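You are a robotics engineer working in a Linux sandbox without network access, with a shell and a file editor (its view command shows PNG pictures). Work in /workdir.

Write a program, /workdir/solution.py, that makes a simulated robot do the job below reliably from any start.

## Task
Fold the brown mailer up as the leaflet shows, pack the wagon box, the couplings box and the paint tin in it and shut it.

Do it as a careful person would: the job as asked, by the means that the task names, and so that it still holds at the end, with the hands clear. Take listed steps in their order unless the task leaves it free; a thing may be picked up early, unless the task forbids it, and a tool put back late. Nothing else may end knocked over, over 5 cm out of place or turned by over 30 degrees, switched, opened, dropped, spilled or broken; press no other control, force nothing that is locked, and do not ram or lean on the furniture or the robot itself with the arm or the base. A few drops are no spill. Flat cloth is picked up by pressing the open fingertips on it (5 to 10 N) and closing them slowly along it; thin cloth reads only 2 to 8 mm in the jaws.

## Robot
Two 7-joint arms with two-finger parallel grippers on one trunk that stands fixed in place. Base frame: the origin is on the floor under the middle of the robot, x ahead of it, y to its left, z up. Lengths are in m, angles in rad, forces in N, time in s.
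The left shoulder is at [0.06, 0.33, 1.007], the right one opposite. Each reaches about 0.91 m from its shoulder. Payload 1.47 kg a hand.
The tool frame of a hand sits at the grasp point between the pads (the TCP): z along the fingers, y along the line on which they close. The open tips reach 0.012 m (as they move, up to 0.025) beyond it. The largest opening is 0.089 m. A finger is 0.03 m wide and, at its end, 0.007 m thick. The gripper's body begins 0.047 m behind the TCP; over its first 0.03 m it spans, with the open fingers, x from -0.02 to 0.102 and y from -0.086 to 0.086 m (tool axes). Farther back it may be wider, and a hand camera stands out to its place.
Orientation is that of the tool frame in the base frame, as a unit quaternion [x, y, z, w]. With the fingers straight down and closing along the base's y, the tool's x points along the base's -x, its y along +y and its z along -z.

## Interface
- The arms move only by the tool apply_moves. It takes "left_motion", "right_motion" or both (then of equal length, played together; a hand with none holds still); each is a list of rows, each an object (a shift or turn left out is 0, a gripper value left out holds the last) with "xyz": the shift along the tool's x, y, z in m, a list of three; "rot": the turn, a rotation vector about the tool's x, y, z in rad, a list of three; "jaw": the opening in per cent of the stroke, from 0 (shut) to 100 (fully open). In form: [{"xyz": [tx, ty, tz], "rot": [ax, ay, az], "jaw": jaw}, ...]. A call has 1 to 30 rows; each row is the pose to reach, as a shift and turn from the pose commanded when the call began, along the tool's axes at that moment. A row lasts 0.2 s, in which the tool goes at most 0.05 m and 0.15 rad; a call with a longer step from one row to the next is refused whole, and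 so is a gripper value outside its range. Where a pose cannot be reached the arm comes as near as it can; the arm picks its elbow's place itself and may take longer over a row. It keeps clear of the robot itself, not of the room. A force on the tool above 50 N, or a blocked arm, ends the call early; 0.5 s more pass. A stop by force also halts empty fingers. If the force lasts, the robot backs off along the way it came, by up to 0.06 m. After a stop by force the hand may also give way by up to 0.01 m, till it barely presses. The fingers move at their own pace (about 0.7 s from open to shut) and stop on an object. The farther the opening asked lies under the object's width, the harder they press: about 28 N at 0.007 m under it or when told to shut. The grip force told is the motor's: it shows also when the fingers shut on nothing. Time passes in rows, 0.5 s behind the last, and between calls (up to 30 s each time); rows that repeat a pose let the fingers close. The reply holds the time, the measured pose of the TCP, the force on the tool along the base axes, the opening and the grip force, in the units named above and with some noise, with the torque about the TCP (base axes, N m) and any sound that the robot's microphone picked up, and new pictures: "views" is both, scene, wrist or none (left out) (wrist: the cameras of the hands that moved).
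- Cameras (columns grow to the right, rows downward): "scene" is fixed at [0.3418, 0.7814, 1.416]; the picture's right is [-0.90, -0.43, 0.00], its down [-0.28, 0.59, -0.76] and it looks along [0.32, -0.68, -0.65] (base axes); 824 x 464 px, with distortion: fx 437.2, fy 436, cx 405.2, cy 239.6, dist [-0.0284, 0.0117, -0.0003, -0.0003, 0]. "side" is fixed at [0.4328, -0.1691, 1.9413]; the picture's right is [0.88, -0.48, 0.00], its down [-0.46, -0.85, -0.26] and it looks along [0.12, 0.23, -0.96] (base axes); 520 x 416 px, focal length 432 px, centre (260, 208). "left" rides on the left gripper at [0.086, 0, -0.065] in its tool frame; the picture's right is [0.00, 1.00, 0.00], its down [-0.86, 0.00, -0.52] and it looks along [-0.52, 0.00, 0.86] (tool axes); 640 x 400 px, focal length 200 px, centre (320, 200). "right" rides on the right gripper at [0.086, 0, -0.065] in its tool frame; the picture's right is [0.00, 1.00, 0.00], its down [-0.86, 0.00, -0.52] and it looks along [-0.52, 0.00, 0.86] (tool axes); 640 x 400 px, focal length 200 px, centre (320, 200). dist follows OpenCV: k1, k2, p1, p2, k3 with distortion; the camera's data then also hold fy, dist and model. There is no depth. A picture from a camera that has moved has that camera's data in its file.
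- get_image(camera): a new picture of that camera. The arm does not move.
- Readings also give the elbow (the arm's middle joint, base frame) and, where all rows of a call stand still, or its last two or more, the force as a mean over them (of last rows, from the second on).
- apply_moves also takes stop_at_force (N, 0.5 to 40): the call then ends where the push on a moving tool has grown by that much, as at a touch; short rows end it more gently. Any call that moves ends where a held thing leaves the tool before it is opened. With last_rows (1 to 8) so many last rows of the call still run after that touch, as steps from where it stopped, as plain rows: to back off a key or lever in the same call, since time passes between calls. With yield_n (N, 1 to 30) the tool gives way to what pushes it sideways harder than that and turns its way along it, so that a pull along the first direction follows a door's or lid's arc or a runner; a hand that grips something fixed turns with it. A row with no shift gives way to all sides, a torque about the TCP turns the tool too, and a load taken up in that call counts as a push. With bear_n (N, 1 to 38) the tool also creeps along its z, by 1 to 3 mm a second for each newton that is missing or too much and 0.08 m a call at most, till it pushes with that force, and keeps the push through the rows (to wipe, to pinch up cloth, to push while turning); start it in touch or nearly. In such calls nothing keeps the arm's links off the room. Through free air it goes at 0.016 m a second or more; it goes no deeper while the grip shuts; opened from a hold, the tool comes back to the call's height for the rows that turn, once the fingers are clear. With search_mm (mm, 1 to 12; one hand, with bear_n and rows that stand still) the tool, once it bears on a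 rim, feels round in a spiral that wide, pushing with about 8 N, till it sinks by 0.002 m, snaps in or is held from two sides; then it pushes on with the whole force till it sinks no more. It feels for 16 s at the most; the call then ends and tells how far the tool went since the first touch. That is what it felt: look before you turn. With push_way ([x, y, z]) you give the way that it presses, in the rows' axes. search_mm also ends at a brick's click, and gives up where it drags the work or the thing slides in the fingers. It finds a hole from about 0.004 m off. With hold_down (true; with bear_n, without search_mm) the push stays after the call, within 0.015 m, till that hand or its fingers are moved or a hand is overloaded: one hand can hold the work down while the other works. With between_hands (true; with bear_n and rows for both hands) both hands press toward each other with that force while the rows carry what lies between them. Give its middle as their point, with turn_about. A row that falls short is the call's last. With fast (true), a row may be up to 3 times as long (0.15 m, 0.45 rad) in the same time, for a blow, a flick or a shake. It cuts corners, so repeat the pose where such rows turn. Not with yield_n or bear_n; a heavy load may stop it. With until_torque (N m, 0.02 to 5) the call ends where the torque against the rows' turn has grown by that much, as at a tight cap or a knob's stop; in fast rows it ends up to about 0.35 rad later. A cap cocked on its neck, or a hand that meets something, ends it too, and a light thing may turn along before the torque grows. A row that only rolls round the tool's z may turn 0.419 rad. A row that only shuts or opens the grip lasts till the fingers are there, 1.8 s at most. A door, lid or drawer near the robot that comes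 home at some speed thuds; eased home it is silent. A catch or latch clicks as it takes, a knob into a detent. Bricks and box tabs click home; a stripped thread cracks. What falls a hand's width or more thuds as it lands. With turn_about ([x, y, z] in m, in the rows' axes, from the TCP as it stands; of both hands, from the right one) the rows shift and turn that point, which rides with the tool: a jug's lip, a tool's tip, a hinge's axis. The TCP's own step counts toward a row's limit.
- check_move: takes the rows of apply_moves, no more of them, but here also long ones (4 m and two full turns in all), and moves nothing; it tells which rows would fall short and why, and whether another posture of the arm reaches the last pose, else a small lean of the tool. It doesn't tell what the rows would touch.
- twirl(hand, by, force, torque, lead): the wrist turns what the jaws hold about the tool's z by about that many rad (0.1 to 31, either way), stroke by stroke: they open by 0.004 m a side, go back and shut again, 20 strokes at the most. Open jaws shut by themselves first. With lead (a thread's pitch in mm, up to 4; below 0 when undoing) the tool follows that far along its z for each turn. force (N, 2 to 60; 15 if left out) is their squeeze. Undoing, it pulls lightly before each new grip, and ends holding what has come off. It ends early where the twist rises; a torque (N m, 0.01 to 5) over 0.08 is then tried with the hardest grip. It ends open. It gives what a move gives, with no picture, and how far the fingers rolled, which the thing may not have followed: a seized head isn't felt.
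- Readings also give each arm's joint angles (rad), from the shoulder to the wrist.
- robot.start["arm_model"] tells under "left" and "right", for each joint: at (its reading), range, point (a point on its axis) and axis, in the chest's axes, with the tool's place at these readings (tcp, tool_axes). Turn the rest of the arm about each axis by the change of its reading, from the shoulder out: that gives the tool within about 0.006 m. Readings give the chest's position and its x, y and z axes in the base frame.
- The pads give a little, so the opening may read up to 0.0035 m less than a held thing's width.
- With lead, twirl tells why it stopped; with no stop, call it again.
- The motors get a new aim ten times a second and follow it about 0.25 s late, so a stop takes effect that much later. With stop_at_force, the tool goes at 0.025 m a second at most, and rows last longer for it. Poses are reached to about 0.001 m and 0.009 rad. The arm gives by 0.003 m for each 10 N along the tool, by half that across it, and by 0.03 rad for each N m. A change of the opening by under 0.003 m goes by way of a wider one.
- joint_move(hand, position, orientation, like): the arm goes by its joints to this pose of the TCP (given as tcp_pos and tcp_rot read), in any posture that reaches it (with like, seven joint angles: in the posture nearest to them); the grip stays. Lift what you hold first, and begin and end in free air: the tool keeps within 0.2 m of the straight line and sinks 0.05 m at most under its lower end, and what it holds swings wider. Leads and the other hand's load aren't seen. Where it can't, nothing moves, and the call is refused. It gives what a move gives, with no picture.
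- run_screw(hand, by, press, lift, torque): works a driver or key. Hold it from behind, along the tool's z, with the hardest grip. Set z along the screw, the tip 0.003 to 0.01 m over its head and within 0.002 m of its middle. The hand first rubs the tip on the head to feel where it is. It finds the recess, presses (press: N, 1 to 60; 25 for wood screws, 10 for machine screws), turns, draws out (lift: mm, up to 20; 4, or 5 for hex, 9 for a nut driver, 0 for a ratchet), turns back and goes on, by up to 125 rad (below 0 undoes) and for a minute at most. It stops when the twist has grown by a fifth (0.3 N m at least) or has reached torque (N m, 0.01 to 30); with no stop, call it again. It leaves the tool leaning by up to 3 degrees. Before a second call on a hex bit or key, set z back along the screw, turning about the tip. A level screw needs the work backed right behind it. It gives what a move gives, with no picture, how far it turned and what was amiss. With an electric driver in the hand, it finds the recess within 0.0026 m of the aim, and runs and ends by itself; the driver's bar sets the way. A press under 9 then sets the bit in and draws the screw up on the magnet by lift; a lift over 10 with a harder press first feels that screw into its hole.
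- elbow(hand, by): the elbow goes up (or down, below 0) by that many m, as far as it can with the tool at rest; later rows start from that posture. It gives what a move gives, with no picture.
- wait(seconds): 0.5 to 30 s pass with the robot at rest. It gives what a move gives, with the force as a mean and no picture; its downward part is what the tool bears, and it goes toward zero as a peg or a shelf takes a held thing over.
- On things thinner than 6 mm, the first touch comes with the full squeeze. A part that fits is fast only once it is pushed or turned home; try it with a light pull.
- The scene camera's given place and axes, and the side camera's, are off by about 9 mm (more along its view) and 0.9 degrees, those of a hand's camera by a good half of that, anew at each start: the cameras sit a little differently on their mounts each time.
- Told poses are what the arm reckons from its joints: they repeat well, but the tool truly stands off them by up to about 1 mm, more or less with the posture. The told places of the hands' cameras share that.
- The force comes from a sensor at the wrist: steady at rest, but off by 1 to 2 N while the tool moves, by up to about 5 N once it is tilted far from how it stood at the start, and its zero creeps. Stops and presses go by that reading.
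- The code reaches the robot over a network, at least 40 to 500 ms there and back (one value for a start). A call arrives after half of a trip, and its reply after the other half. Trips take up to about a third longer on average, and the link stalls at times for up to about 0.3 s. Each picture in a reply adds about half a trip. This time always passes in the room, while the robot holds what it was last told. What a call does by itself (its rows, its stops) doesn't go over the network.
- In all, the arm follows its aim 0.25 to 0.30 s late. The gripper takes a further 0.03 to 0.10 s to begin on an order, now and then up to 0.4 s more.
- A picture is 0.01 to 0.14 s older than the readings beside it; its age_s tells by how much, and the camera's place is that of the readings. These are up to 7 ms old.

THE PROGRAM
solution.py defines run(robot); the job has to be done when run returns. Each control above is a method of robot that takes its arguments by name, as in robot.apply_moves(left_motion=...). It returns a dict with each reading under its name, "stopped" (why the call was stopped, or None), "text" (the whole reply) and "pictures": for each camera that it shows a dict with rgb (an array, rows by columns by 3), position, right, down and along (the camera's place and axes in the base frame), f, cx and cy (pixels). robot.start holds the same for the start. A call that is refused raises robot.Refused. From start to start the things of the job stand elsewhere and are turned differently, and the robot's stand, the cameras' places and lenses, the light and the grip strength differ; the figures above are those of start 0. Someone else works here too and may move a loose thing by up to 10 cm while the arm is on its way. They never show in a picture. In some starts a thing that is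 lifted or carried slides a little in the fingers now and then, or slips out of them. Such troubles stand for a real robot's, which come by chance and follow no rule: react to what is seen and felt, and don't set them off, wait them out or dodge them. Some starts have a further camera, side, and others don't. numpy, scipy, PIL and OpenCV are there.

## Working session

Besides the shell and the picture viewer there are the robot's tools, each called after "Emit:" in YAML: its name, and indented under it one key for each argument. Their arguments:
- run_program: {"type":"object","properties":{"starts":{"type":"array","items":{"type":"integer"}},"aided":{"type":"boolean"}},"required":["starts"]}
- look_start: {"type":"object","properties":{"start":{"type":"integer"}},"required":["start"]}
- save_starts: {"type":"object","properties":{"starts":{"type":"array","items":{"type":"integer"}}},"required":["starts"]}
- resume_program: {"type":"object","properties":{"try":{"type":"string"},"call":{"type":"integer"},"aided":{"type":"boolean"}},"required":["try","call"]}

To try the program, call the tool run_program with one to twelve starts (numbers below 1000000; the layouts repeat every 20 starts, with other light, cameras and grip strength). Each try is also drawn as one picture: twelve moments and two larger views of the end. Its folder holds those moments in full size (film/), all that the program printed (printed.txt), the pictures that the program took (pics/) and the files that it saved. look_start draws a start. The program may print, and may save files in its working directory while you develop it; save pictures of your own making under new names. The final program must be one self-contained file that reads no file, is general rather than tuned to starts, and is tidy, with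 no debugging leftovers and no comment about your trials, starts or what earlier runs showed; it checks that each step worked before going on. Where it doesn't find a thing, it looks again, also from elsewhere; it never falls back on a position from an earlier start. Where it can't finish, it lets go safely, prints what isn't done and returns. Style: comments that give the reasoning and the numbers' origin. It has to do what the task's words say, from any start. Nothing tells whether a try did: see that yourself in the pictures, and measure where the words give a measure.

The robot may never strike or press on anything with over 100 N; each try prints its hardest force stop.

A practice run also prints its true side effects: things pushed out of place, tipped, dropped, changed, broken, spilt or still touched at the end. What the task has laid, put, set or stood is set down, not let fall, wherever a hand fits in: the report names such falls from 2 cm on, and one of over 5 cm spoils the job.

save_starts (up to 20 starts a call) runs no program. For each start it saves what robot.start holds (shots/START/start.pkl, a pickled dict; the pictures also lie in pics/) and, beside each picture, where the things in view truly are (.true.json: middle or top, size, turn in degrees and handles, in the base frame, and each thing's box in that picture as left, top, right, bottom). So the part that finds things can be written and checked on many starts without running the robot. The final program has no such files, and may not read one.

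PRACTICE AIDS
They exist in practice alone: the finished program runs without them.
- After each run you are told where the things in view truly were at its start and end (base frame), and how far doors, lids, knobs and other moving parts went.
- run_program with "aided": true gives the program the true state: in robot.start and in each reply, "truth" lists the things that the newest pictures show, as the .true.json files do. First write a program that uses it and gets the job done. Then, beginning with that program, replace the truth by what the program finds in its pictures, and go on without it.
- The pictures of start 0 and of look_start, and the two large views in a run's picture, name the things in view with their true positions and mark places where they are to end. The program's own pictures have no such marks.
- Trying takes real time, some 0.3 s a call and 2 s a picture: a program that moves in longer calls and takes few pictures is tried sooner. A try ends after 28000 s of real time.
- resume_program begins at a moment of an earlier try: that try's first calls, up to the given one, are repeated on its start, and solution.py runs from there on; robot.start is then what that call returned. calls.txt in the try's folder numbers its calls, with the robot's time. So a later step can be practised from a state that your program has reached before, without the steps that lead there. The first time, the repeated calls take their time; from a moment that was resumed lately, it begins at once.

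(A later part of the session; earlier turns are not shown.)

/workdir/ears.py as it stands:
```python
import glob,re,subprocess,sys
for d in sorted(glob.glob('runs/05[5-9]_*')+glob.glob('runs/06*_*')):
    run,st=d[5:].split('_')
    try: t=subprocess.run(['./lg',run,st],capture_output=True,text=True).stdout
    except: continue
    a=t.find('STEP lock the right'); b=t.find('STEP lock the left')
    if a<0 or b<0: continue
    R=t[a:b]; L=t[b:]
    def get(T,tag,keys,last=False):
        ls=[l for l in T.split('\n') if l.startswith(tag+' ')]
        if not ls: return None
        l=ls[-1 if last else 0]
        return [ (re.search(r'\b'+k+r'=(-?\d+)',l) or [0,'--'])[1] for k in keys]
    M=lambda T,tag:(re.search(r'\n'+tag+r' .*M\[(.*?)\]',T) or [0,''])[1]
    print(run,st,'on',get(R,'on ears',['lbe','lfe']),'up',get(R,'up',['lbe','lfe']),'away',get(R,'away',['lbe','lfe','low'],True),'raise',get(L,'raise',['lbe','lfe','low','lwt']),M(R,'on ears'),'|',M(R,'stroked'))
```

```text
truly, parts that move: brown mailer back wall turns from 90 (shut) to 0 (open) degrees: -0 at the start, -0 to 133.2 on the way, 85.2 at the end; brown mailer right back ear turns from 90 (shut) to 0 (open) degrees: 0 at the start, 0 to 145.9 on the way, 89.5 at the end; brown mailer lid turns from 90 (shut) to 0 (open) degrees: -0 at the start, -53.4 to 97 on the way, 97 at the end; brown mailer right lid wing turns from 90 (shut) to 0 (open) degrees: 0 at the start, 0 to 112.9 on the way, 89 at the end; brown mailer right outer wall turns from 90 (shut) to 0 (open) degrees: -0 at the start, -0.1 to 90.4 on the way, 89.5 at the end; brown mailer left back ear turns from 90 (shut) to 0 (open) degrees: 0 at the start, 0 to 148.6 on the way, 89.4 at the end; brown mailer left lid wing turns from 90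 (shut) to 0 (open) degrees: 0 at the start, 0 to 111.1 on the way, 89 at the end; brown mailer right wall top turns from 90 (shut) to 0 (open) degrees: 0 at the start, 0 to 99.4 on the way, 83.5 at the end
The mailer is folded, packed and shut.

start 83: the program ran to its end; ended at 799 s after 370 calls; force stops 2, the hardest at 50 N; side effects: none; picture: runs/062_start83/film.png
truly, at the start (base frame, m): brown mailer middle [0.311, 0.021, 0.741], turned -79.0 degrees; wagon box middle [0.459, -0.352, 0.761], turned 178.0 degrees; brown mailer inside top [0.315, 0.022, 0.743], turned -79.0 degrees; couplings box middle [0.458, -0.271, 0.756], turned 166.0 degrees; paint tin middle [0.486, -0.199, 0.761], turned 173.0 degrees; brown mailer lid middle [0.481, 0.054, 0.741], turned to -0.0 degrees (shut 90.0, open 0.0); brown mailer right lid wing middle [0.501, -0.048, 0.741], turned to 0.0 degrees (shut 90.0, open 0.0); brown mailer back wall middle [0.397, 0.038, 0.741], turned to -0.0 degrees (shut 90.0, open 0.0); brown mailer right back ear middle [0.417, -0.075, 0.741], turned to 0.0 degrees (shut 90.0, open 0.0); brown mailer tuck flap middle [0.561, 0.07, 0.741], turned to -0.0 degrees (shut 90.0, open 0.0); brown mailer left lid wing middle [0.461, 0.157, 0.741], turned to 0.0 degrees (shut 90.0, open 0.0); brown mailer left back ear middle [0.373, 0.15, 0.741], turned to 0.0 degrees (shut 90.0, open 0.0); brown mailer right outer wall middle [0.335, -0.101, 0.741], turned to -0.0 degrees (shut 90.0, open 0.0); goods board middle [0.467, -0.277, 0.743], turned 173.0 degrees; brown mailer right wall top middle [0.342, -0.134, 0.741], turned to 0.0 degrees (shut 90.0, open 0.0); brown mailer right inner wall middle [0.348, -0.167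, 0.741], turned to 0.0 degrees (shut 90.0, open 0.0)
truly, at the end (base frame, m): brown mailer middle [0.407, 0.208, 0.741], turned -90.0 degrees; wagon box middle [0.387, 0.227, 0.758], turned -91.0 degrees; couplings box middle [0.431, 0.228, 0.753], turned -91.0 degrees; paint tin middle [0.404, 0.156, 0.758], turned -114.0 degrees; brown mailer right wall top middle [0.407, 0.118, 0.802], turned to 92.6 degrees (shut 90.0, open 0.0); brown mailer left wall top middle [0.407, 0.298, 0.802], turned to 93.9 degrees (shut 90.0, open 0.0); brown mailer right outer wall middle [0.407, 0.114, 0.772], turned to 89.5 degrees (shut 90.0, open 0.0); brown mailer left back ear middle [0.439, 0.298, 0.77], turned to 89.5 degrees (shut 90.0, open 0.0); brown mailer left outer wall middle [0.407, 0.301, 0.772], turned to 89.6 degrees (shut 90.0, open 0.0); brown mailer right lid wing middle [0.408, 0.125, 0.778], turned to 89.0 degrees (shut 90.0, open 0.0); brown mailer right back ear middle [0.438, 0.118, 0.77], turned to 89.5 degrees (shut 90.0, open 0.0); brown mailer right inner wall middle [0.407, 0.121, 0.772], turned to 86.8 degrees (shut 90.0, open 0.0); brown mailer left lid wing middle [0.408, 0.29, 0.778], turned to 89.0 degrees (shut 90.0, open 0.0); brown mailer left inner wall middle [0.407, 0.294, 0.772], turned to 85.4 degrees (shut 90.0, open 0.0); brown mailer right front ear middle [0.373, 0.118, 0.772], turned to 89.5 degrees (shut 90.0, open 0.0); brown mailer left front ear middle [0.374, 0.298, 0.772], turned to 89.5 degrees (shut 90.0, open 0.0)
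truly, parts that move: brown mailer lid turns from 90 (shut) to 0 (open) degrees: -0 at the start, -52.3 to 91.6 on the way, 91.6 at the end; brown mailer right lid wing turns from 90 (shut) to 0 (open) degrees: 0 at the start, 0 to 112 on the way, 89 at the end; brown mailer back wall turns from 90 (shut) to 0 (open) degrees: -0 at the start, -0 to 131.9 on the way, 90.8 at the end; brown mailer right back ear turns from 90 (shut) to 0 (open) degrees: 0 at the start, 0 to 145 on the way, 89.5 at the end; brown mailer tuck flap turns from 90 (shut) to 0 (open) degrees: -0 at the start, -0.5 to 122.7 on the way, 87.9 at the end; brown mailer left lid wing turns from 90 (shut) to 0 (open) degrees: 0 at the start, 0 to 112.5 on the way, 89 at the end; brown mailer left back ear turns from 90 (shut) to 0 (open) degrees: 0 at the start, 0 to 146.3 on the way, 89.5 at the end; brown mailer right outer wall turns from 90 (shut) to 0 (open) degrees: -0 at the start, -0.1 to 90.4 on the way, 89.5 at the end
Broke off: stopped in row 4 (right hand): the force on the tool passed its limit at 50 N (the readings are from after the stop); the commanded pose is now the measured one
Broke off: stopped in row 15 (right hand): the held thing left the tool; the commanded pose is now the measured one
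The mailer is folded, packed and shut.

start 85: the program ran to its end; ended at 781 s after 378 calls; force stops 1, the hardest at 50 N; side effects: none; picture: runs/062_start85/film.png
truly, at the start (base frame, m): brown mailer middle [0.348, 0.133, 0.741], turned -110.0 degrees; wagon box middle [0.413, -0.11, 0.761], turned -2.0 degrees; brown mailer inside top [0.352, 0.132, 0.743], turned -110.0 degrees; couplings box middle [0.415, -0.191, 0.756], turned -13.0 degrees; paint tin middle [0.388, -0.263, 0.761], turned -6.0 degrees; brown mailer left back ear middle [0.467, 0.212, 0.741], turned to 0.0 degrees (shut 90.0, open 0.0); brown mailer left outer wall middle [0.39, 0.25, 0.741], turned to -0.0 degrees (shut 90.0, open 0.0); goods board middle [0.405, -0.185, 0.743], turned -6.0 degrees; brown mailer back wall middle [0.43, 0.104, 0.741], turned to -0.0 degrees (shut 90.0, open 0.0); brown mailer left wall top middle [0.401, 0.282, 0.741], turned to 0.0 degrees (shut 90.0, open 0.0); brown mailer left inner wall middle [0.412, 0.313, 0.741], turned to 0.0 degrees (shut 90.0, open 0.0); brown mailer left lid wing middle [0.546, 0.173, 0.741], turned to 0.0 degrees (shut 90.0, open 0.0); brown mailer left front ear middle [0.306, 0.27, 0.741], turned to -0.0 degrees (shut 90.0, open 0.0); brown mailer lid middle [0.51, 0.075, 0.741], turned to -0.0 degrees (shut 90.0, open 0.0); brown mailer front wall middle [0.266, 0.162, 0.741], turned to 0.0 degrees (shut 90.0, open 0.0); brown mailer right lid wing middle [0.475, -0.024, 0.741], turned to 0.0 degrees (shut 90.0, open 0.0)
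truly, at the end (base frame, m): brown mailer middle [0.4, 0.142, 0.741], turned -92.0 degrees; wagon box middle [0.381, 0.165, 0.758], turned 87.0 degrees; brown mailer inside top [0.404, 0.142, 0.743], turned -92.0 degrees; couplings box middle [0.426, 0.164, 0.753], turned 87.0 degrees; paint tin middle [0.398, 0.089, 0.758], turned 67.0 degrees; brown mailer right wall top middle [0.398, 0.052, 0.802], turned to 90.7 degrees (shut 90.0, open 0.0); brown mailer left wall top middle [0.403, 0.232, 0.802], turned to 91.5 degrees (shut 90.0, open 0.0); goods board middle [0.417, -0.185, 0.743], turned -11.0 degrees; brown mailer right outer wall middle [0.398, 0.048, 0.772], turned to 89.5 degrees (shut 90.0, open 0.0); brown mailer right back ear middle [0.429, 0.051, 0.771], turned to 89.5 degrees (shut 90.0, open 0.0); brown mailer left back ear middle [0.434, 0.231, 0.771], turned to 89.5 degrees (shut 90.0, open 0.0); brown mailer right lid wing middle [0.4, 0.059, 0.778], turned to 89.0 degrees (shut 90.0, open 0.0); brown mailer left outer wall middle [0.403, 0.235, 0.772], turned to 89.5 degrees (shut 90.0, open 0.0); brown mailer right inner wall middle [0.398, 0.055, 0.772], turned to 88.7 degrees (shut 90.0, open 0.0); brown mailer left lid wing middle [0.405, 0.224, 0.778], turned to 89.0 degrees (shut 90.0, open 0.0); brown mailer left inner wall middle [0.403, 0.228, 0.772], turned to 87.8 degrees (shut 90.0, open 0.0)
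truly, parts that move: brown mailer left back ear turns from 90 (shut) to 0 (open) degrees: 0 at the start, 0 to 147.7 on the way, 89.5 at the end; brown mailer left outer wall turns from 90 (shut) to 0 (open) degrees: -0 at the start, -0.1 to 90.4 on the way, 89.5 at the end; brown mailer back wall turns from 90 (shut) to 0 (open) degrees: -0 at the start, -0 to 130 on the way, 89.8 at the end; brown mailer left wall top turns from 90 (shut) to 0 (open) degrees: 0 at the start, 0 to 99.1 on the way, 91.5 at the end; brown mailer left inner wall turns from 90 (shut) to 0 (open) degrees: 0 at the start, 0 to 109.9 on the way, 87.8 at the end; brown mailer left lid wing turns from 90 (shut) to 0 (open) degrees: 0 at the start, 0 to 111.9 on the way, 89 at the end; brown mailer left front ear turns from 90 (shut) to 0 (open) degrees: -0 at the start, -1 to 147.9 on the way, 89.5 at the end; brown mailer lid turns from 90 (shut) to 0 (open) degrees: -0 at the start, -52.7 to 92.6 on the way, 92.6 at the end
The mailer is folded, packed and shut.

start 87: the program ran to its end; ended at 855 s after 387 calls; force stops 0; side effects: none; picture: runs/062_start87/film.png
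truly, at the start (base frame, m): brown mailer middle [0.361, 0.179, 0.741], turned -74.0 degrees; wagon box middle [0.565, -0.185, 0.761], turned 157.0 degrees; brown mailer inside top [0.365, 0.18, 0.743], turned -74.0 degrees; couplings box middle [0.592, -0.109, 0.756], turned 146.0 degrees; paint tin middle [0.643, -0.051, 0.761], turned 153.0 degrees; brown mailer left back ear middle [0.412, 0.313, 0.741], turned to 0.0 degrees (shut 90.0, open 0.0); brown mailer left lid wing middle [0.499, 0.327, 0.741], turned to 0.0 degrees (shut 90.0, open 0.0); brown mailer back wall middle [0.445, 0.203, 0.741], turned to -0.0 degrees (shut 90.0, open 0.0); brown mailer lid middle [0.527, 0.226, 0.741], turned to -0.0 degrees (shut 90.0, open 0.0); brown mailer left outer wall middle [0.327, 0.298, 0.741], turned to -0.0 degrees (shut 90.0, open 0.0); brown mailer left wall top middle [0.318, 0.331, 0.741], turned to 0.0 degrees (shut 90.0, open 0.0); brown mailer tuck flap middle [0.605, 0.248, 0.741], turned to -0.0 degrees (shut 90.0, open 0.0); brown mailer left inner wall middle [0.309, 0.363, 0.741], turned to 0.0 degrees (shut 90.0, open 0.0); brown mailer right lid wing middle [0.556, 0.126, 0.741], turned to 0.0 degrees (shut 90.0, open 0.0); brown mailer right back ear middle [0.475, 0.092, 0.741], turned to 0.0 degrees (shut 90.0, open 0.0); brown mailer left front ear middle [0.247, 0.266, 0.741], turned to -0.0 degrees (shut 90.0, open 0.0)
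truly, at the end (base frame, m): brown mailer middle [0.438, 0.125, 0.741], turned -81.0 degrees; wagon box middle [0.418, 0.145, 0.758], turned -82.0 degrees; brown mailer inside top [0.442, 0.125, 0.743], turned -81.0 degrees; couplings box middle [0.462, 0.152, 0.753], turned -81.0 degrees; paint tin middle [0.449, 0.074, 0.758], turned -129.0 degrees; brown mailer right wall top middle [0.452, 0.036, 0.803], turned to 89.7 degrees (shut 90.0, open 0.0); brown mailer left wall top middle [0.423, 0.214, 0.802], turned to 91.2 degrees (shut 90.0, open 0.0); brown mailer right outer wall middle [0.453, 0.032, 0.772], turned to 89.5 degrees (shut 90.0, open 0.0); brown mailer right front ear middle [0.419, 0.031, 0.772], turned to 89.5 degrees (shut 90.0, open 0.0); brown mailer right lid wing middle [0.452, 0.044, 0.778], turned to 89.0 degrees (shut 90.0, open 0.0); brown mailer right inner wall middle [0.451, 0.04, 0.773], turned to 89.6 degrees (shut 90.0, open 0.0); brown mailer left back ear middle [0.454, 0.219, 0.77], turned to 89.5 degrees (shut 90.0, open 0.0); brown mailer right back ear middle [0.483, 0.041, 0.77], turned to 89.5 degrees (shut 90.0, open 0.0); brown mailer left outer wall middle [0.423, 0.217, 0.772], turned to 89.5 degrees (shut 90.0, open 0.0); brown mailer left lid wing middle [0.425, 0.206, 0.778], turned to 89.0 degrees (shut 90.0, open 0.0); brown mailer left inner wall middle [0.424, 0.21, 0.772], turned to 88.1 degrees (shut 90.0, open 0.0)
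truly, parts that move: brown mailer left back ear turns from 90 (shut) to 0 (open) degrees: 0 at the start, 0 to 147 on the way, 89.5 at the end; brown mailer left lid wing turns from 90 (shut) to 0 (open) degrees: 0 at the start, -0.1 to 111.5 on the way, 89 at the end; brown mailer back wall turns from 90 (shut) to 0 (open) degrees: -0 at the start, -0 to 131.6 on the way, 91.1 at the end; brown mailer lid turns from 90 (shut) to 0 (open) degrees: -0 at the start, -53.2 to 91.4 on the way, 91.4 at the end; brown mailer left outer wall turns from 90 (shut) to 0 (open) degrees: -0 at the start, -0 to 90.4 on the way, 89.5 at the end; brown mailer left wall top turns from 90 (shut) to 0 (open) degrees: 0 at the start, 0 to 99.3 on the way, 91.2 at the end; brown mailer tuck flap turns from 90 (shut) to 0 (open) degrees: -0 at the start, -0 to 120.1 on the way, 88.1 at the end; brown mailer left inner wall turns from 90 (shut) to 0 (open) degrees: 0 at the start, 0 to 110.5 on the way, 88.1 at the end
Broke off: stopped in row 5 (right hand): the force on the tool changed by as much as was asked; the commanded pose now lies on the row's line, as far along as the tool got
The mailer is folded, packed and shut.

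start 88: the program ran to its end; ended at 701 s after 344 calls; force stops 0; side effects: none; picture: runs/062_start88/film.png
truly, at the start (base frame, m): brown mailer middle [0.356, 0.154, 0.741], turned -118.0 degrees; wagon box middle [0.468, -0.232, 0.761], turned -124.0 degrees; brown mailer inside top [0.359, 0.152, 0.743], turned -118.0 degrees; couplings box middle [0.398, -0.191, 0.756], turned -135.0 degrees; paint tin middle [0.351, -0.129, 0.761], turned -128.0 degrees; brown mailer back wall middle [0.433, 0.113, 0.741], turned to -0.0 degrees (shut 90.0, open 0.0); brown mailer lid middle [0.509, 0.074, 0.741], turned to -0.0 degrees (shut 90.0, open 0.0); brown mailer left back ear middle [0.485, 0.216, 0.741], turned to 0.0 degrees (shut 90.0, open 0.0); brown mailer left lid wing middle [0.557, 0.166, 0.741], turned to 0.0 degrees (shut 90.0, open 0.0); brown mailer left outer wall middle [0.413, 0.264, 0.741], turned to -0.0 degrees (shut 90.0, open 0.0); brown mailer right back ear middle [0.378, 0.012, 0.741], turned to 0.0 degrees (shut 90.0, open 0.0); brown mailer right lid wing middle [0.461, -0.019, 0.741], turned to 0.0 degrees (shut 90.0, open 0.0); brown mailer left wall top middle [0.429, 0.294, 0.741], turned to 0.0 degrees (shut 90.0, open 0.0); brown mailer tuck flap middle [0.581, 0.036, 0.741], turned to -0.0 degrees (shut 90.0, open 0.0); brown mailer right outer wall middle [0.298, 0.044, 0.741], turned to -0.0 degrees (shut 90.0, open 0.0); brown mailer front wall middle [0.279, 0.194, 0.741], turned to 0.0 degrees (shut 90.0, open 0.0)
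truly, at the end (base frame, m): brown mailer middle [0.398, 0.127, 0.741], turned -88.0 degrees; wagon box middle [0.377, 0.152, 0.758], turned -89.0 degrees; brown mailer inside top [0.402, 0.127, 0.743], turned -88.0 degrees; couplings box middle [0.424, 0.152, 0.753], turned 91.0 degrees; paint tin middle [0.397, 0.076, 0.758], turned -73.0 degrees; brown mailer right wall top middle [0.4, 0.037, 0.802], turned to 91.2 degrees (shut 90.0, open 0.0); brown mailer left wall top middle [0.395, 0.217, 0.802], turned to 92.5 degrees (shut 90.0, open 0.0); goods board middle [0.425, -0.19, 0.743], turned -134.0 degrees; brown mailer right outer wall middle [0.4, 0.033, 0.772], turned to 89.5 degrees (shut 90.0, open 0.0); brown mailer right lid wing middle [0.403, 0.044, 0.778], turned to 89.0 degrees (shut 90.0, open 0.0); brown mailer right back ear middle [0.432, 0.038, 0.771], turned to 89.5 degrees (shut 90.0, open 0.0); brown mailer left back ear middle [0.427, 0.218, 0.771], turned to 89.5 degrees (shut 90.0, open 0.0); brown mailer right inner wall middle [0.4, 0.04, 0.772], turned to 88.2 degrees (shut 90.0, open 0.0); brown mailer left outer wall middle [0.395, 0.22, 0.772], turned to 89.5 degrees (shut 90.0, open 0.0); brown mailer left lid wing middle [0.398, 0.209, 0.778], turned to 89.0 degrees (shut 90.0, open 0.0); brown mailer right front ear middle [0.367, 0.036, 0.772], turned to 89.5 degrees (shut 90.0, open 0.0)
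truly, parts that move: brown mailer back wall turns from 90 (shut) to 0 (open) degrees: -0 at the start, -0 to 125.6 on the way, 88.8 at the end; brown mailer lid turns from 90 (shut) to 0 (open) degrees: -0 at the start, -51.2 to 93.6 on the way, 93.6 at the end; brown mailer left back ear turns from 90 (shut) to 0 (open) degrees: 0 at the start, 0 to 146.1 on the way, 89.5 at the end; brown mailer left lid wing turns from 90 (shut) to 0 (open) degrees: 0 at the start, 0 to 109.5 on the way, 89 at the end; brown mailer left outer wall turns from 90 (shut) to 0 (open) degrees: -0 at the start, -0 to 90.4 on the way, 89.5 at the end; brown mailer right back ear turns from 90 (shut) to 0 (open) degrees: 0 at the start, 0 to 145 on the way, 89.5 at the end; brown mailer right lid wing turns from 90 (shut) to 0 (open) degrees: 0 at the start, 0 to 111.5 on the way, 89 at the end; brown mailer left wall top turns from 90 (shut) to 0 (open) degrees: 0 at the start, 0 to 98.5 on the way, 92.5 at the end
The mailer is folded, packed and shut.

start 90: the program ran to its end; ended at 791 s after 340 calls; force stops 3, the hardest at 50 N; side effects: none; picture: runs/062_start90/film.png
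truly, at the start (base frame, m): brown mailer middle [0.342, 0.046, 0.741], turned -111.0 degrees; wagon box middle [0.491, -0.269, 0.761], turned 100.0 degrees; brown mailer inside top [0.346, 0.044, 0.743], turned -111.0 degrees; couplings box middle [0.569, -0.25, 0.756], turned 89.0 degrees; paint tin middle [0.646, -0.262, 0.761], turned 96.0 degrees; brown mailer back wall middle [0.424, 0.014, 0.741], turned to -0.0 degrees (shut 90.0, open 0.0); brown mailer left back ear middle [0.464, 0.121, 0.741], turned to 0.0 degrees (shut 90.0, open 0.0); brown mailer lid middle [0.503, -0.017, 0.741], turned to -0.0 degrees (shut 90.0, open 0.0); brown mailer right back ear middle [0.38, -0.093, 0.741], turned to 0.0 degrees (shut 90.0, open 0.0); brown mailer left outer wall middle [0.388, 0.161, 0.741], turned to -0.0 degrees (shut 90.0, open 0.0); brown mailer right outer wall middle [0.297, -0.07, 0.741], turned to -0.0 degrees (shut 90.0, open 0.0); brown mailer front wall middle [0.262, 0.077, 0.741], turned to 0.0 degrees (shut 90.0, open 0.0); brown mailer left lid wing middle [0.542, 0.08, 0.741], turned to 0.0 degrees (shut 90.0, open 0.0); brown mailer right lid wing middle [0.466, -0.115, 0.741], turned to 0.0 degrees (shut 90.0, open 0.0); brown mailer left wall top middle [0.4, 0.193, 0.741], turned to 0.0 degrees (shut 90.0, open 0.0); brown mailer right wall top middle [0.285, -0.101, 0.741], turned to 0.0 degrees (shut 90.0, open 0.0)
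truly, at the end (base frame, m): brown mailer middle [0.39, 0.131, 0.741], turned -91.0 degrees; wagon box middle [0.371, 0.158, 0.758], turned -92.0 degrees; brown mailer inside top [0.394, 0.131, 0.743], turned -91.0 degrees; couplings box middle [0.415, 0.155, 0.753], turned -91.0 degrees; paint tin middle [0.389, 0.079, 0.758], turned 178.0 degrees; brown mailer right wall top middle [0.389, 0.041, 0.803], turned to 84.3 degrees (shut 90.0, open 0.0); brown mailer left wall top middle [0.392, 0.222, 0.803], turned to 85.5 degrees (shut 90.0, open 0.0); brown mailer right back ear middle [0.423, 0.041, 0.773], turned to 89.4 degrees (shut 90.0, open 0.0); brown mailer right outer wall middle [0.389, 0.038, 0.772], turned to 89.5 degrees (shut 90.0, open 0.0); brown mailer left back ear middle [0.426, 0.221, 0.773], turned to 89.4 degrees (shut 90.0, open 0.0); brown mailer right lid wing middle [0.396, 0.049, 0.778], turned to 89.0 degrees (shut 90.0, open 0.0); brown mailer left outer wall middle [0.392, 0.225, 0.772], turned to 89.5 degrees (shut 90.0, open 0.0); brown mailer right inner wall middle [0.389, 0.045, 0.773], turned to 95.0 degrees (shut 90.0, open 0.0); brown mailer left lid wing middle [0.399, 0.214, 0.778], turned to 89.0 degrees (shut 90.0, open 0.0); brown mailer left inner wall middle [0.392, 0.218, 0.773], turned to 93.8 degrees (shut 90.0, open 0.0); brown mailer right front ear middle [0.354, 0.042, 0.773], turned to 89.4 degrees (shut 90.0, open 0.0)
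truly, parts that move: brown mailer back wall turns from 90 (shut) to 0 (open) degrees: -0 at the start, -0 to 131.6 on the way, 85.1 at the end; brown mailer left back ear turns from 90 (shut) to 0 (open) degrees: 0 at the start, 0 to 146.3 on the way, 89.4 at the end; brown mailer lid turns from 90 (shut) to 0 (open) degrees: -0 at the start, -51.9 to 97.3 on the way, 97.3 at the end; brown mailer right back ear turns from 90 (shut) to 0 (open) degrees: 0 at the start, 0 to 140.1 on the way, 89.4 at the end; brown mailer left outer wall turns from 90 (shut) to 0 (open) degrees: -0 at the start, -0.1 to 90.4 on the way, 89.5 at the end; brown mailer right outer wall turns from 90 (shut) to 0 (open) degrees: -0 at the start, -0.1 to 90.4 on the way, 89.5 at the end; brown mailer front wall turns from 90 (shut) to 0 (open) degrees: 0 at the start, 0 to 134 on the way, 83.6 at the end; brown mailer left lid wing turns from 90 (shut) to 0 (open) degrees: 0 at the start, 0 to 110.9 on the way, 89 at the end
The mailer is folded, packed and shut.

start 96: the program ran to its end; ended at 659 s after 329 calls; force stops 0; side effects: none; picture: runs/062_start96/film.png
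truly, at the start (base frame, m): brown mailer middle [0.443, 0.224, 0.741], turned -110.0 degrees; wagon box middle [0.458, -0.11, 0.761], turned -19.0 degrees; brown mailer inside top [0.447, 0.223, 0.743], turned -110.0 degrees; couplings box middle [0.436, -0.188, 0.756], turned -30.0 degrees; paint tin middle [0.388, -0.249, 0.761], turned -23.0 degrees; brown mailer back wall middle [0.525, 0.194, 0.741], turned to -0.0 degrees (shut 90.0, open 0.0); brown mailer left outer wall middle [0.485, 0.341, 0.741], turned to -0.0 degrees (shut 90.0, open 0.0); brown mailer front wall middle [0.361, 0.254, 0.741], turned to 0.0 degrees (shut 90.0, open 0.0); brown mailer left back ear middle [0.562, 0.303, 0.741], turned to 0.0 degrees (shut 90.0, open 0.0); brown mailer left front ear middle [0.401, 0.361, 0.741], turned to -0.0 degrees (shut 90.0, open 0.0); brown mailer left wall top middle [0.496, 0.373, 0.741], turned to 0.0 degrees (shut 90.0, open 0.0); brown mailer right outer wall middle [0.401, 0.108, 0.741], turned to -0.0 degrees (shut 90.0, open 0.0); brown mailer left inner wall middle [0.508, 0.404, 0.741], turned to 0.0 degrees (shut 90.0, open 0.0); goods board middle [0.429, -0.179, 0.743], turned -23.0 degrees; brown mailer right back ear middle [0.484, 0.087, 0.741], turned to 0.0 degrees (shut 90.0, open 0.0); brown mailer lid middle [0.605, 0.165, 0.741], turned to -0.0 degrees (shut 90.0, open 0.0)
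truly, at the end (base frame, m): brown mailer middle [0.408, 0.14, 0.741], turned -90.0 degrees; wagon box middle [0.389, 0.163, 0.758], turned 90.0 degrees; brown mailer inside top [0.412, 0.14, 0.743], turned -90.0 degrees; couplings box middle [0.433, 0.162, 0.753], turned 89.0 degrees; brown mailer right wall top middle [0.408, 0.049, 0.802], turned to 90.9 degrees (shut 90.0, open 0.0); brown mailer left wall top middle [0.408, 0.23, 0.802], turned to 92.4 degrees (shut 90.0, open 0.0); goods board middle [0.429, -0.179, 0.743], turned -23.0 degrees; brown mailer right outer wall middle [0.408, 0.046, 0.772], turned to 89.5 degrees (shut 90.0, open 0.0); brown mailer right back ear middle [0.44, 0.05, 0.771], turned to 89.5 degrees (shut 90.0, open 0.0); brown mailer right lid wing middle [0.411, 0.057, 0.778], turned to 89.0 degrees (shut 90.0, open 0.0); brown mailer left back ear middle [0.44, 0.23, 0.771], turned to 89.5 degrees (shut 90.0, open 0.0); brown mailer right inner wall middle [0.408, 0.053, 0.772], turned to 88.5 degrees (shut 90.0, open 0.0); brown mailer left outer wall middle [0.408, 0.233, 0.772], turned to 89.5 degrees (shut 90.0, open 0.0); brown mailer left lid wing middle [0.411, 0.222, 0.778], turned to 89.0 degrees (shut 90.0, open 0.0); brown mailer right front ear middle [0.375, 0.049, 0.772], turned to 89.5 degrees (shut 90.0, open 0.0); brown mailer left inner wall middle [0.408, 0.226, 0.772], turned to 87.0 degrees (shut 90.0, open 0.0)
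truly, parts that move: brown mailer back wall turns from 90 (shut) to 0 (open) degrees: -0 at the start, -0 to 126 on the way, 88.6 at the end; brown mailer left outer wall turns from 90 (shut) to 0 (open) degrees: -0 at the start, -0 to 90.4 on the way, 89.5 at the end; brown mailer front wall turns from 90 (shut) to 0 (open) degrees: 0 at the start, 0 to 134.9 on the way, 87.1 at the end; brown mailer left back ear turns from 90 (shut) to 0 (open) degrees: 0 at the start, 0 to 145.9 on the way, 89.5 at the end; brown mailer left front ear turns from 90 (shut) to 0 (open) degrees: -0 at the start, -1.2 to 152.3 on the way, 89.5 at the end; brown mailer left wall top turns from 90 (shut) to 0 (open) degrees: 0 at the start, 0 to 92.5 on the way, 92.4 at the end; brown mailer right outer wall turns from 90 (shut) to 0 (open) degrees: -0 at the start, -0.1 to 90.4 on the way, 89.5 at the end; brown mailer left inner wall turns from 90 (shut) to 0 (open) degrees: 0 at the start, 0 to 108.6 on the way, 87 at the end
The mailer is folded, packed and shut.

start 98: the program ran to its end; ended at 779 s after 343 calls; force stops 0; side effects: none; picture: runs/062_start98/film.png
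truly, at the start (base frame, m): brown mailer middle [0.548, 0.24, 0.741], turned -66.0 degrees; wagon box middle [0.561, -0.234, 0.761], turned 109.0 degrees; brown mailer inside top [0.552, 0.242, 0.743], turned -66.0 degrees; couplings box middle [0.636, -0.204, 0.756], turned 98.0 degrees; paint tin middle [0.713, -0.205, 0.761], turned 105.0 degrees; goods board middle [0.633, -0.215, 0.743], turned 105.0 degrees; brown mailer front wall middle [0.469, 0.204, 0.741], turned to 0.0 degrees (shut 90.0, open 0.0); brown mailer right front ear middle [0.518, 0.1, 0.741], turned to -0.0 degrees (shut 90.0, open 0.0); brown mailer left front ear middle [0.423, 0.309, 0.741], turned to -0.0 degrees (shut 90.0, open 0.0); brown mailer right outer wall middle [0.6, 0.127, 0.741], turned to -0.0 degrees (shut 90.0, open 0.0); brown mailer left outer wall middle [0.497, 0.353, 0.741], turned to -0.0 degrees (shut 90.0, open 0.0); brown mailer right wall top middle [0.614, 0.097, 0.741], turned to 0.0 degrees (shut 90.0, open 0.0); brown mailer left wall top middle [0.483, 0.384, 0.741], turned to 0.0 degrees (shut 90.0, open 0.0); brown mailer back wall middle [0.628, 0.276, 0.741], turned to -0.0 degrees (shut 90.0, open 0.0); brown mailer right inner wall middle [0.627, 0.066, 0.741], turned to 0.0 degrees (shut 90.0, open 0.0); brown mailer left inner wall middle [0.469, 0.414, 0.741], turned to 0.0 degrees (shut 90.0, open 0.0)
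truly, at the end (base frame, m): brown mailer middle [0.435, 0.131, 0.741], turned -88.0 degrees; wagon box middle [0.414, 0.151, 0.758], turned -89.0 degrees; couplings box middle [0.461, 0.152, 0.753], turned -89.0 degrees; paint tin middle [0.436, 0.08, 0.758], turned -174.0 degrees; brown mailer right wall top middle [0.438, 0.04, 0.802], turned to 90.5 degrees (shut 90.0, open 0.0); brown mailer left wall top middle [0.432, 0.221, 0.802], turned to 92.0 degrees (shut 90.0, open 0.0); brown mailer right outer wall middle [0.438, 0.037, 0.772], turned to 89.5 degrees (shut 90.0, open 0.0); brown mailer right lid wing middle [0.439, 0.048, 0.778], turned to 89.0 degrees (shut 90.0, open 0.0); brown mailer left back ear middle [0.463, 0.222, 0.77], turned to 89.5 degrees (shut 90.0, open 0.0); brown mailer right back ear middle [0.469, 0.042, 0.77], turned to 89.5 degrees (shut 90.0, open 0.0); brown mailer right inner wall middle [0.438, 0.044, 0.772], turned to 88.8 degrees (shut 90.0, open 0.0); brown mailer left outer wall middle [0.432, 0.224, 0.772], turned to 89.5 degrees (shut 90.0, open 0.0); brown mailer right front ear middle [0.405, 0.039, 0.772], turned to 89.5 degrees (shut 90.0, open 0.0); brown mailer left lid wing middle [0.433, 0.213, 0.778], turned to 89.0 degrees (shut 90.0, open 0.0); brown mailer left inner wall middle [0.432, 0.217, 0.772], turned to 87.4 degrees (shut 90.0, open 0.0); brown mailer left front ear middle [0.399, 0.22, 0.772], turned to 89.5 degrees (shut 90.0, open 0.0)
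truly, parts that move: brown mailer front wall turns from 90 (shut) to 0 (open) degrees: 0 at the start, -0.7 to 131.8 on the way, 87.1 at the end; brown mailer right front ear turns from 90 (shut) to 0 (open) degrees: -0 at the start, -0 to 150.2 on the way, 89.5 at the end; brown mailer left front ear turns from 90 (shut) to 0 (open) degrees: -0 at the start, -0 to 148.6 on the way, 89.5 at the end; brown mailer right outer wall turns from 90 (shut) to 0 (open) degrees: -0 at the start, -0.1 to 90.3 on the way, 89.5 at the end; brown mailer left outer wall turns from 90 (shut) to 0 (open) degrees: -0 at the start, -0 to 90.4 on the way, 89.5 at the end; brown mailer right wall top turns from 90 (shut) to 0 (open) degrees: 0 at the start, 0 to 99.3 on the way, 90.5 at the end; brown mailer left wall top turns from 90 (shut) to 0 (open) degrees: 0 at the start, 0 to 99.3 on the way, 92 at the end; brown mailer back wall turns from 90 (shut) to 0 (open) degrees: -0 at the start, -0 to 129.9 on the way, 90.5 at the end
The mailer is folded, packed and shut.

start 89: the program ran to its end; ended at 865 s after 403 calls; force stops 1, the hardest at 50 N; side effects: none; picture: runs/062_start89/film.png
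truly, at the start (base frame, m): brown mailer middle [0.689, 0.263, 0.741], turned 122.0 degrees; wagon box middle [0.609, -0.276, 0.761], turned -175.0 degrees; brown mailer inside top [0.686, 0.26, 0.743], turned 122.0 degrees; couplings box middle [0.598, -0.196, 0.756], turned 174.0 degrees; paint tin middle [0.617, -0.121, 0.761], turned -179.0 degrees; goods board middle [0.608, -0.201, 0.743], turned -179.0 degrees; brown mailer right lid wing middle [0.487, 0.259, 0.741], turned to 0.0 degrees (shut 90.0, open 0.0); brown mailer tuck flap middle [0.474, 0.127, 0.741], turned to -0.0 degrees (shut 90.0, open 0.0); brown mailer lid middle [0.543, 0.171, 0.741], turned to -0.0 degrees (shut 90.0, open 0.0); brown mailer right back ear middle [0.555, 0.314, 0.741], turned to 0.0 degrees (shut 90.0, open 0.0); brown mailer back wall middle [0.615, 0.216, 0.741], turned to -0.0 degrees (shut 90.0, open 0.0); brown mailer left lid wing middle [0.598, 0.082, 0.741], turned to 0.0 degrees (shut 90.0, open 0.0); brown mailer right outer wall middle [0.623, 0.368, 0.741], turned to -0.0 degrees (shut 90.0, open 0.0); brown mailer right wall top middle [0.605, 0.396, 0.741], turned to 0.0 degrees (shut 90.0, open 0.0); brown mailer right inner wall middle [0.587, 0.424, 0.741], turned to 0.0 degrees (shut 90.0, open 0.0); brown mailer left back ear middle [0.678, 0.12, 0.741], turned to 0.0 degrees (shut 90.0, open 0.0)
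truly, at the end (base frame, m): brown mailer middle [0.481, 0.129, 0.741], turned -89.0 degrees; wagon box middle [0.462, 0.152, 0.758], turned -90.0 degrees; brown mailer inside top [0.485, 0.129, 0.743], turned -89.0 degrees; couplings box middle [0.505, 0.151, 0.753], turned -90.0 degrees; paint tin middle [0.48, 0.077, 0.758], turned -109.0 degrees; brown mailer right wall top middle [0.483, 0.039, 0.802], turned to 90.5 degrees (shut 90.0, open 0.0); brown mailer left wall top middle [0.48, 0.219, 0.802], turned to 92.0 degrees (shut 90.0, open 0.0); brown mailer right outer wall middle [0.483, 0.036, 0.772], turned to 89.5 degrees (shut 90.0, open 0.0); brown mailer right lid wing middle [0.485, 0.047, 0.778], turned to 89.0 degrees (shut 90.0, open 0.0); brown mailer right back ear middle [0.515, 0.039, 0.771], turned to 89.5 degrees (shut 90.0, open 0.0); brown mailer left back ear middle [0.512, 0.22, 0.771], turned to 89.5 degrees (shut 90.0, open 0.0); brown mailer left outer wall middle [0.48, 0.223, 0.772], turned to 89.5 degrees (shut 90.0, open 0.0); brown mailer right inner wall middle [0.483, 0.043, 0.772], turned to 88.9 degrees (shut 90.0, open 0.0); brown mailer left lid wing middle [0.483, 0.212, 0.778], turned to 89.0 degrees (shut 90.0, open 0.0); brown mailer right front ear middle [0.449, 0.039, 0.772], turned to 89.5 degrees (shut 90.0, open 0.0); brown mailer left inner wall middle [0.48, 0.215, 0.772], turned to 87.3 degrees (shut 90.0, open 0.0)
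truly, parts that move: brown mailer right lid wing turns from 90 (shut) to 0 (open) degrees: 0 at the start, 0 to 110.6 on the way, 89 at the end; brown mailer tuck flap turns from 90 (shut) to 0 (open) degrees: -0 at the start, -0 to 117.5 on the way, 86.6 at the end; brown mailer lid turns from 90 (shut) to 0 (open) degrees: -0 at the start, -52.7 to 92.6 on the way, 92.6 at the end; brown mailer right back ear turns from 90 (shut) to 0 (open) degrees: 0 at the start, 0 to 143.5 on the way, 89.5 at the end; brown mailer back wall turns from 90 (shut) to 0 (open) degrees: -0 at the start, -0.2 to 129.5 on the way, 89.1 at the end; brown mailer left lid wing turns from 90 (shut) to 0 (open) degrees: 0 at the start, 0 to 110.8 on the way, 89 at the end; brown mailer right outer wall turns from 90 (shut) to 0 (open) degrees: -0 at the start, -0.2 to 90.3 on the way, 89.5 at the end; brown mailer right wall top turns from 90 (shut) to 0 (open) degrees: 0 at the start, 0 to 99.3 on the way, 90.5 at the end
The mailer is folded, packed and shut.

start 93: the program ran to its end; ended at 802 s after 338 calls; force stops 0; side effects: none; picture: runs/062_start93/film.png
truly, at the start (base frame, m): brown mailer middle [0.341, 0.263, 0.741], turned -64.0 degrees; wagon box middle [0.448, -0.068, 0.761], turned -14.0 degrees; brown mailer inside top [0.345, 0.264, 0.743], turned -64.0 degrees; couplings box middle [0.433, -0.147, 0.756], turned -25.0 degrees; paint tin middle [0.39, -0.212, 0.761], turned -18.0 degrees; goods board middle [0.425, -0.139, 0.743], turned -18.0 degrees; brown mailer right inner wall middle [0.423, 0.09, 0.741], turned to 0.0 degrees (shut 90.0, open 0.0); brown mailer back wall middle [0.42, 0.3, 0.741], turned to -0.0 degrees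 (shut 90.0, open 0.0); brown mailer right back ear middle [0.468, 0.196, 0.741], turned to 0.0 degrees (shut 90.0, open 0.0); brown mailer right outer wall middle [0.395, 0.151, 0.741], turned to -0.0 degrees (shut 90.0, open 0.0); brown mailer right wall top middle [0.409, 0.12, 0.741], turned to 0.0 degrees (shut 90.0, open 0.0); brown mailer front wall middle [0.263, 0.225, 0.741], turned to 0.0 degrees (shut 90.0, open 0.0); brown mailer lid middle [0.497, 0.337, 0.741], turned to -0.0 degrees (shut 90.0, open 0.0); brown mailer right front ear middle [0.313, 0.122, 0.741], turned to -0.0 degrees (shut 90.0, open 0.0); brown mailer right lid wing middle [0.542, 0.243, 0.741], turned to 0.0 degrees (shut 90.0, open 0.0); brown mailer left back ear middle [0.369, 0.403, 0.741], turned to 0.0 degrees (shut 90.0, open 0.0)
truly, at the end (base frame, m): brown mailer middle [0.407, 0.181, 0.741], turned -88.0 degrees; wagon box middle [0.387, 0.201, 0.758], turned 92.0 degrees; brown mailer inside top [0.411, 0.181, 0.743], turned -88.0 degrees; couplings box middle [0.433, 0.203, 0.753], turned 92.0 degrees; paint tin middle [0.408, 0.129, 0.758], turned 55.0 degrees; brown mailer right wall top middle [0.41, 0.091, 0.802], turned to 91.0 degrees (shut 90.0, open 0.0); brown mailer left wall top middle [0.403, 0.271, 0.802], turned to 92.6 degrees (shut 90.0, open 0.0); goods board middle [0.425, -0.139, 0.743], turned -18.0 degrees; brown mailer right outer wall middle [0.41, 0.087, 0.772], turned to 89.5 degrees (shut 90.0, open 0.0); brown mailer right lid wing middle [0.41, 0.099, 0.778], turned to 89.0 degrees (shut 90.0, open 0.0); brown mailer left back ear middle [0.434, 0.272, 0.77], turned to 89.5 degrees (shut 90.0, open 0.0); brown mailer right inner wall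 middle [0.41, 0.095, 0.772], turned to 88.4 degrees (shut 90.0, open 0.0); brown mailer right back ear middle [0.441, 0.092, 0.77], turned to 89.5 degrees (shut 90.0, open 0.0); brown mailer left outer wall middle [0.403, 0.274, 0.772], turned to 89.5 degrees (shut 90.0, open 0.0); brown mailer right front ear middle [0.377, 0.089, 0.772], turned to 89.5 degrees (shut 90.0, open 0.0); brown mailer left lid wing middle [0.404, 0.263, 0.778], turned to 89.0 degrees (shut 90.0, open 0.0)
truly, parts that move: brown mailer right inner wall turns from 90 (shut) to 0 (open) degrees: 0 at the start, 0 to 110.4 on the way, 88.4 at the end; brown mailer back wall turns from 90 (shut) to 0 (open) degrees: -0 at the start, -0 to 131.7 on the way, 91.3 at the end; brown mailer right back ear turns from 90 (shut) to 0 (open) degrees: 0 at the start, 0 to 146.3 on the way, 89.5 at the end; brown mailer right outer wall turns from 90 (shut) to 0 (open) degrees: -0 at the start, -0.1 to 90.4 on the way, 89.5 at the end; brown mailer right wall top turns from 90 (shut) to 0 (open) degrees: 0 at the start, 0 to 99.4 on the way, 91 at the end; brown mailer front wall turns from 90 (shut) to 0 (open) degrees: 0 at the start, 0 to 134.6 on the way, 86.9 at the end; brown mailer lid turns from 90 (shut) to 0 (open) degrees: -0 at the start, -52.8 to 91.2 on the way, 91.2 at the end; brown mailer right front ear turns from 90 (shut) to 0 (open) degrees: -0 at the start, -0.7 to 150.4 on the way, 89.5 at the end
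The mailer is folded, packed and shut.
```

```bash
cd /workdir && ./ls_ 062 && python3 ears.py | tr -d "'" | grep ^062; W=240 ./lh 062 83 "pack" "crease" | head -70
```

```text
start73 lbo6 rfw2 pg4 -> sl
start79 lbo6 rfw! pg4 -> sl
start82 lbo6 rfw2 pg4 pwi2 -> sl
start83 lbo6!!Tf rfw2 pg6Td -> sl
start85 lbo6! rfw2 llsw2 pg4 pwi2 -> sl
start87 lbo6 rfw2 llsw2 pg5T -> sl
start88 lbo6 rfw2 pg4 -> sl
start89 lbo14! rfw2 pg4 -> sl
start90 lbo6!!! rfw2 pg4 -> sl
start93 lbo6 rfw2 pg4 -> sl
start96 lbo6 pg4 -> sl
start98 lbo8 pg4 -> sl
062 start73 on [78, 81] up [79, 83] away [--, 81, 14] raise [--, --, 51, 46] 0 1 2 | 0 -1 2
062 start79 on [80, 80] up [81, 82] away [80, 81, 13] raise [--, --, 52, 46] 0 -1 1 | -1 -3 1
062 start82 on [79, 80] up [81, 81] away [--, 80, 14] raise [--, 82, 53, 44] -2 -1 1 | -1 -3 1
062 start83 on [78, 81] up [77, 82] away [79, 82, 14] raise [--, 85, 53, 44] -2 0 1 | -1 -1 1
062 start85 on [78, 79] up [78, 79] away [80, 80, 14] raise [--, --, 52, 46] -2 0 1 | -1 0 1
062 start87 on [79, 81] up [80, 82] away [80, 82, 14] raise [--, 85, 54, 43] -1 0 2 | -2 -2 2
062 start88 on [79, 80] up [81, 82] away [77, 79, 16] raise [--, --, 51, 45] -1 -1 1 | 1 -3 1
062 start89 on [78, 82] up [78, 83] away [79, 82, 14] raise [83, --, 52, 45] -3 0 1 | 0 -1 1
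062 start90 on [80, 83] up [81, 85] away [80, 83, 14] raise [--, 83, 52, 44] -1 -1 2 | -3 -2 2
062 start93 on [82, 82] up [83, 82] away [--, 82, 16] raise [--, --, 52, 44] 1 -1 1 | 0 -2 1
062 start96 on [78, 82] up [79, 83] away [78, 82, 15] raise [--, 85, 53, 46] -2 0 1 | -1 -2 1
062 start98 on [80, 81] up [80, 81] away [80, 81, 17] raise [--, --, 56, 38] 0 -2 0 | 0 -2 0
STEP pack the goods call=217 t=474
drag grip t=483 | bw=87 liw=89 lwt=90 l=-23 rwt=94 tf=17 M[-1 2 2] 0 0
2.7
dragged t=486 | bw=87 liw=89 lwt=90 l=-22 rwt=94 tf=16 M[0 4 1] 0 0
share 0.83 [6577]
LOOK v35 t=492 (429,129,739.7,-90) err[-4.3 -0.2 -0.1] front=92 back=83 lid=64 tuck=81 lo=90 lt=81 li=99 ro=88 rt=81 ri=99
wagon box (array([481.8, 31.2, 6]), -2)
at t=501 | bw=87 fw=87 liw=89 lwt=90 l=-22 tf=16 M[-1 5 1] 0 0
grip t=503 | bw=87 fw=87 liw=89 lwt=90 l=-22 tf=16 M[-1 5 1] 0 0
41.0 [0.2 -0.1 0.3]
packed t=509 R e[4 1 2] F[0 0 0] w50 | fw=87 lwt=90 l=-22 riw=86 rwt=94 tf=16 M[-1 5 1] 0 0
TROUBLE stopped in row 15 (right hand): the held thing left the tool
share 0.74 [7954]
LOOK v38 t=520 (430,130,739.7,-90) err[-3.4 0.1 -0.2] front=92 back=84 lid=64 tuck=81 lo=90 lt=81 li=99 ro=88 rt=81 ri=99
wagon box (array([173.5, -17.6, 6]), 227)
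drag grip t=538 | bw=87 liw=89 lwt=90 l=-22 rwt=94 tf=16 M[0 4 1] 0 0
2.7
dragged t=541 | bw=87 liw=89 lwt=90 l=-22 rwt=94 tf=16 M[0 5 1] 0 0
share 0.88 [6663]
LOOK v41 t=547 (432,207,739.7,-90) err[-2.7 -0.5 -0.1] front=90 back=85 lid=65 tuck=81 lo=90 lt=81 li=99 ro=88 rt=81 ri=99
wagon box (array([250.2, -18.9, 6]), 49)
at t=556 | lwt=90 l=-22 riw=86 rwt=94 tf=16 M[0 3 1] 0 0
grip t=557 R e[0 0 1] F[0 -1 2] w41 | lwt=90 l=-22 riw=86 rwt=94 tf=16 M[0 3 1] 0 0
41.0 [0.1 -0.7 2.4]
down t=566 | bw=87 fw=87 liw=89 lwt=90 riw=86 rwt=94 M[-1 3 1] 0 0 | stopped in row 4 (right hand)
[-0.4 1.7 7.3]
packed t=569 | bw=87 fw=87 lwt=90 l=-22 riw=86 rwt=94 tf=16 M[-1 3 1] 0 0
share 0.78 [6576]
LOOK v44 t=576 (432,208,739.7,-90) err[-3.3 0.1 -0.2] front=90 back=85 lid=64 tuck=81 lo=90 lt=81 li=99 ro=88 rt=81 ri=99
wagon box (array([-18.4, -15.3, 3]), -90)
couplings box (array([479., 29., 6]), -16)
at t=591 | bw=87 liw=89 lwt=90 l=-22 tf=16 M[0 3 1] 0 0
grip t=593 | bw=87 liw=89 lwt=90 l=-22 tf=16 M[0 3 1] 0 0
51.7 [0.1 -0.1 0.1]
down t=602 | bw=87 fw=87 liw=89 lwt=90 l=-22 riw=86 rwt=94 M[0 3 1] 0 0 | stopped in row 4 (right hand)
[1 0.1 4.4]
packed t=604 | bw=87 fw=87 l=-22 riw=86 rwt=94 tf=16 M[0 3 1] 0 0
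share 0.83 [5902]
LOOK v48 t=608 (432,208,739.7,-90) err[-2.7 0.2 -0.2] front=90 back=85 lid=65 tuck=81 lo=90 lt=81 li=99 ro=88 rt=81 ri=99
wagon box (array([-18.9, -15.5, 3]), 90)
couplings box (array([-19.8, 27.7, 3]), 88)
paint tin (array([406.8, 55 , 6]), 170)
at t=621 | bw=87 liw=89 lwt=90 l=-22 tf=16 M[0 3 1] 0 0
grip t=623 | bw=87 liw=89 lwt=90 l=-22 tf=16 M[0 3 1] 0 0
33.4 [0.3 -0.2 -0.2]
down t=631 | bw=87 fw=87 liw=89 lwt=90 l=-22 riw=86 rwt=94 M[0 3 1] 0 0 | stopped in row 5 (right hand)
[0.1 -1.7 0.1]
packed t=634 | bw=87 fw=87 l=-22 riw=86 rwt=94 tf=16 M[0 3 1] 0 0
share 0.81 [5595]
LOOK v52 t=637 (432,208,739.7,-90) err[-2.5 0.1 -0.1] front=90 back=84 lid=65 tuck=81 lo=90 lt=81 li=99 ro=88 rt=81 ri=99
wagon box (array([-18.8, -15.6, 3]), 90)
couplings box (array([-19.8, 27.5, 3]), 89)
paint tin (array([51.4, 2.2, 3]), 103)
STEP crease the lid's flaps call=301 t=640
```

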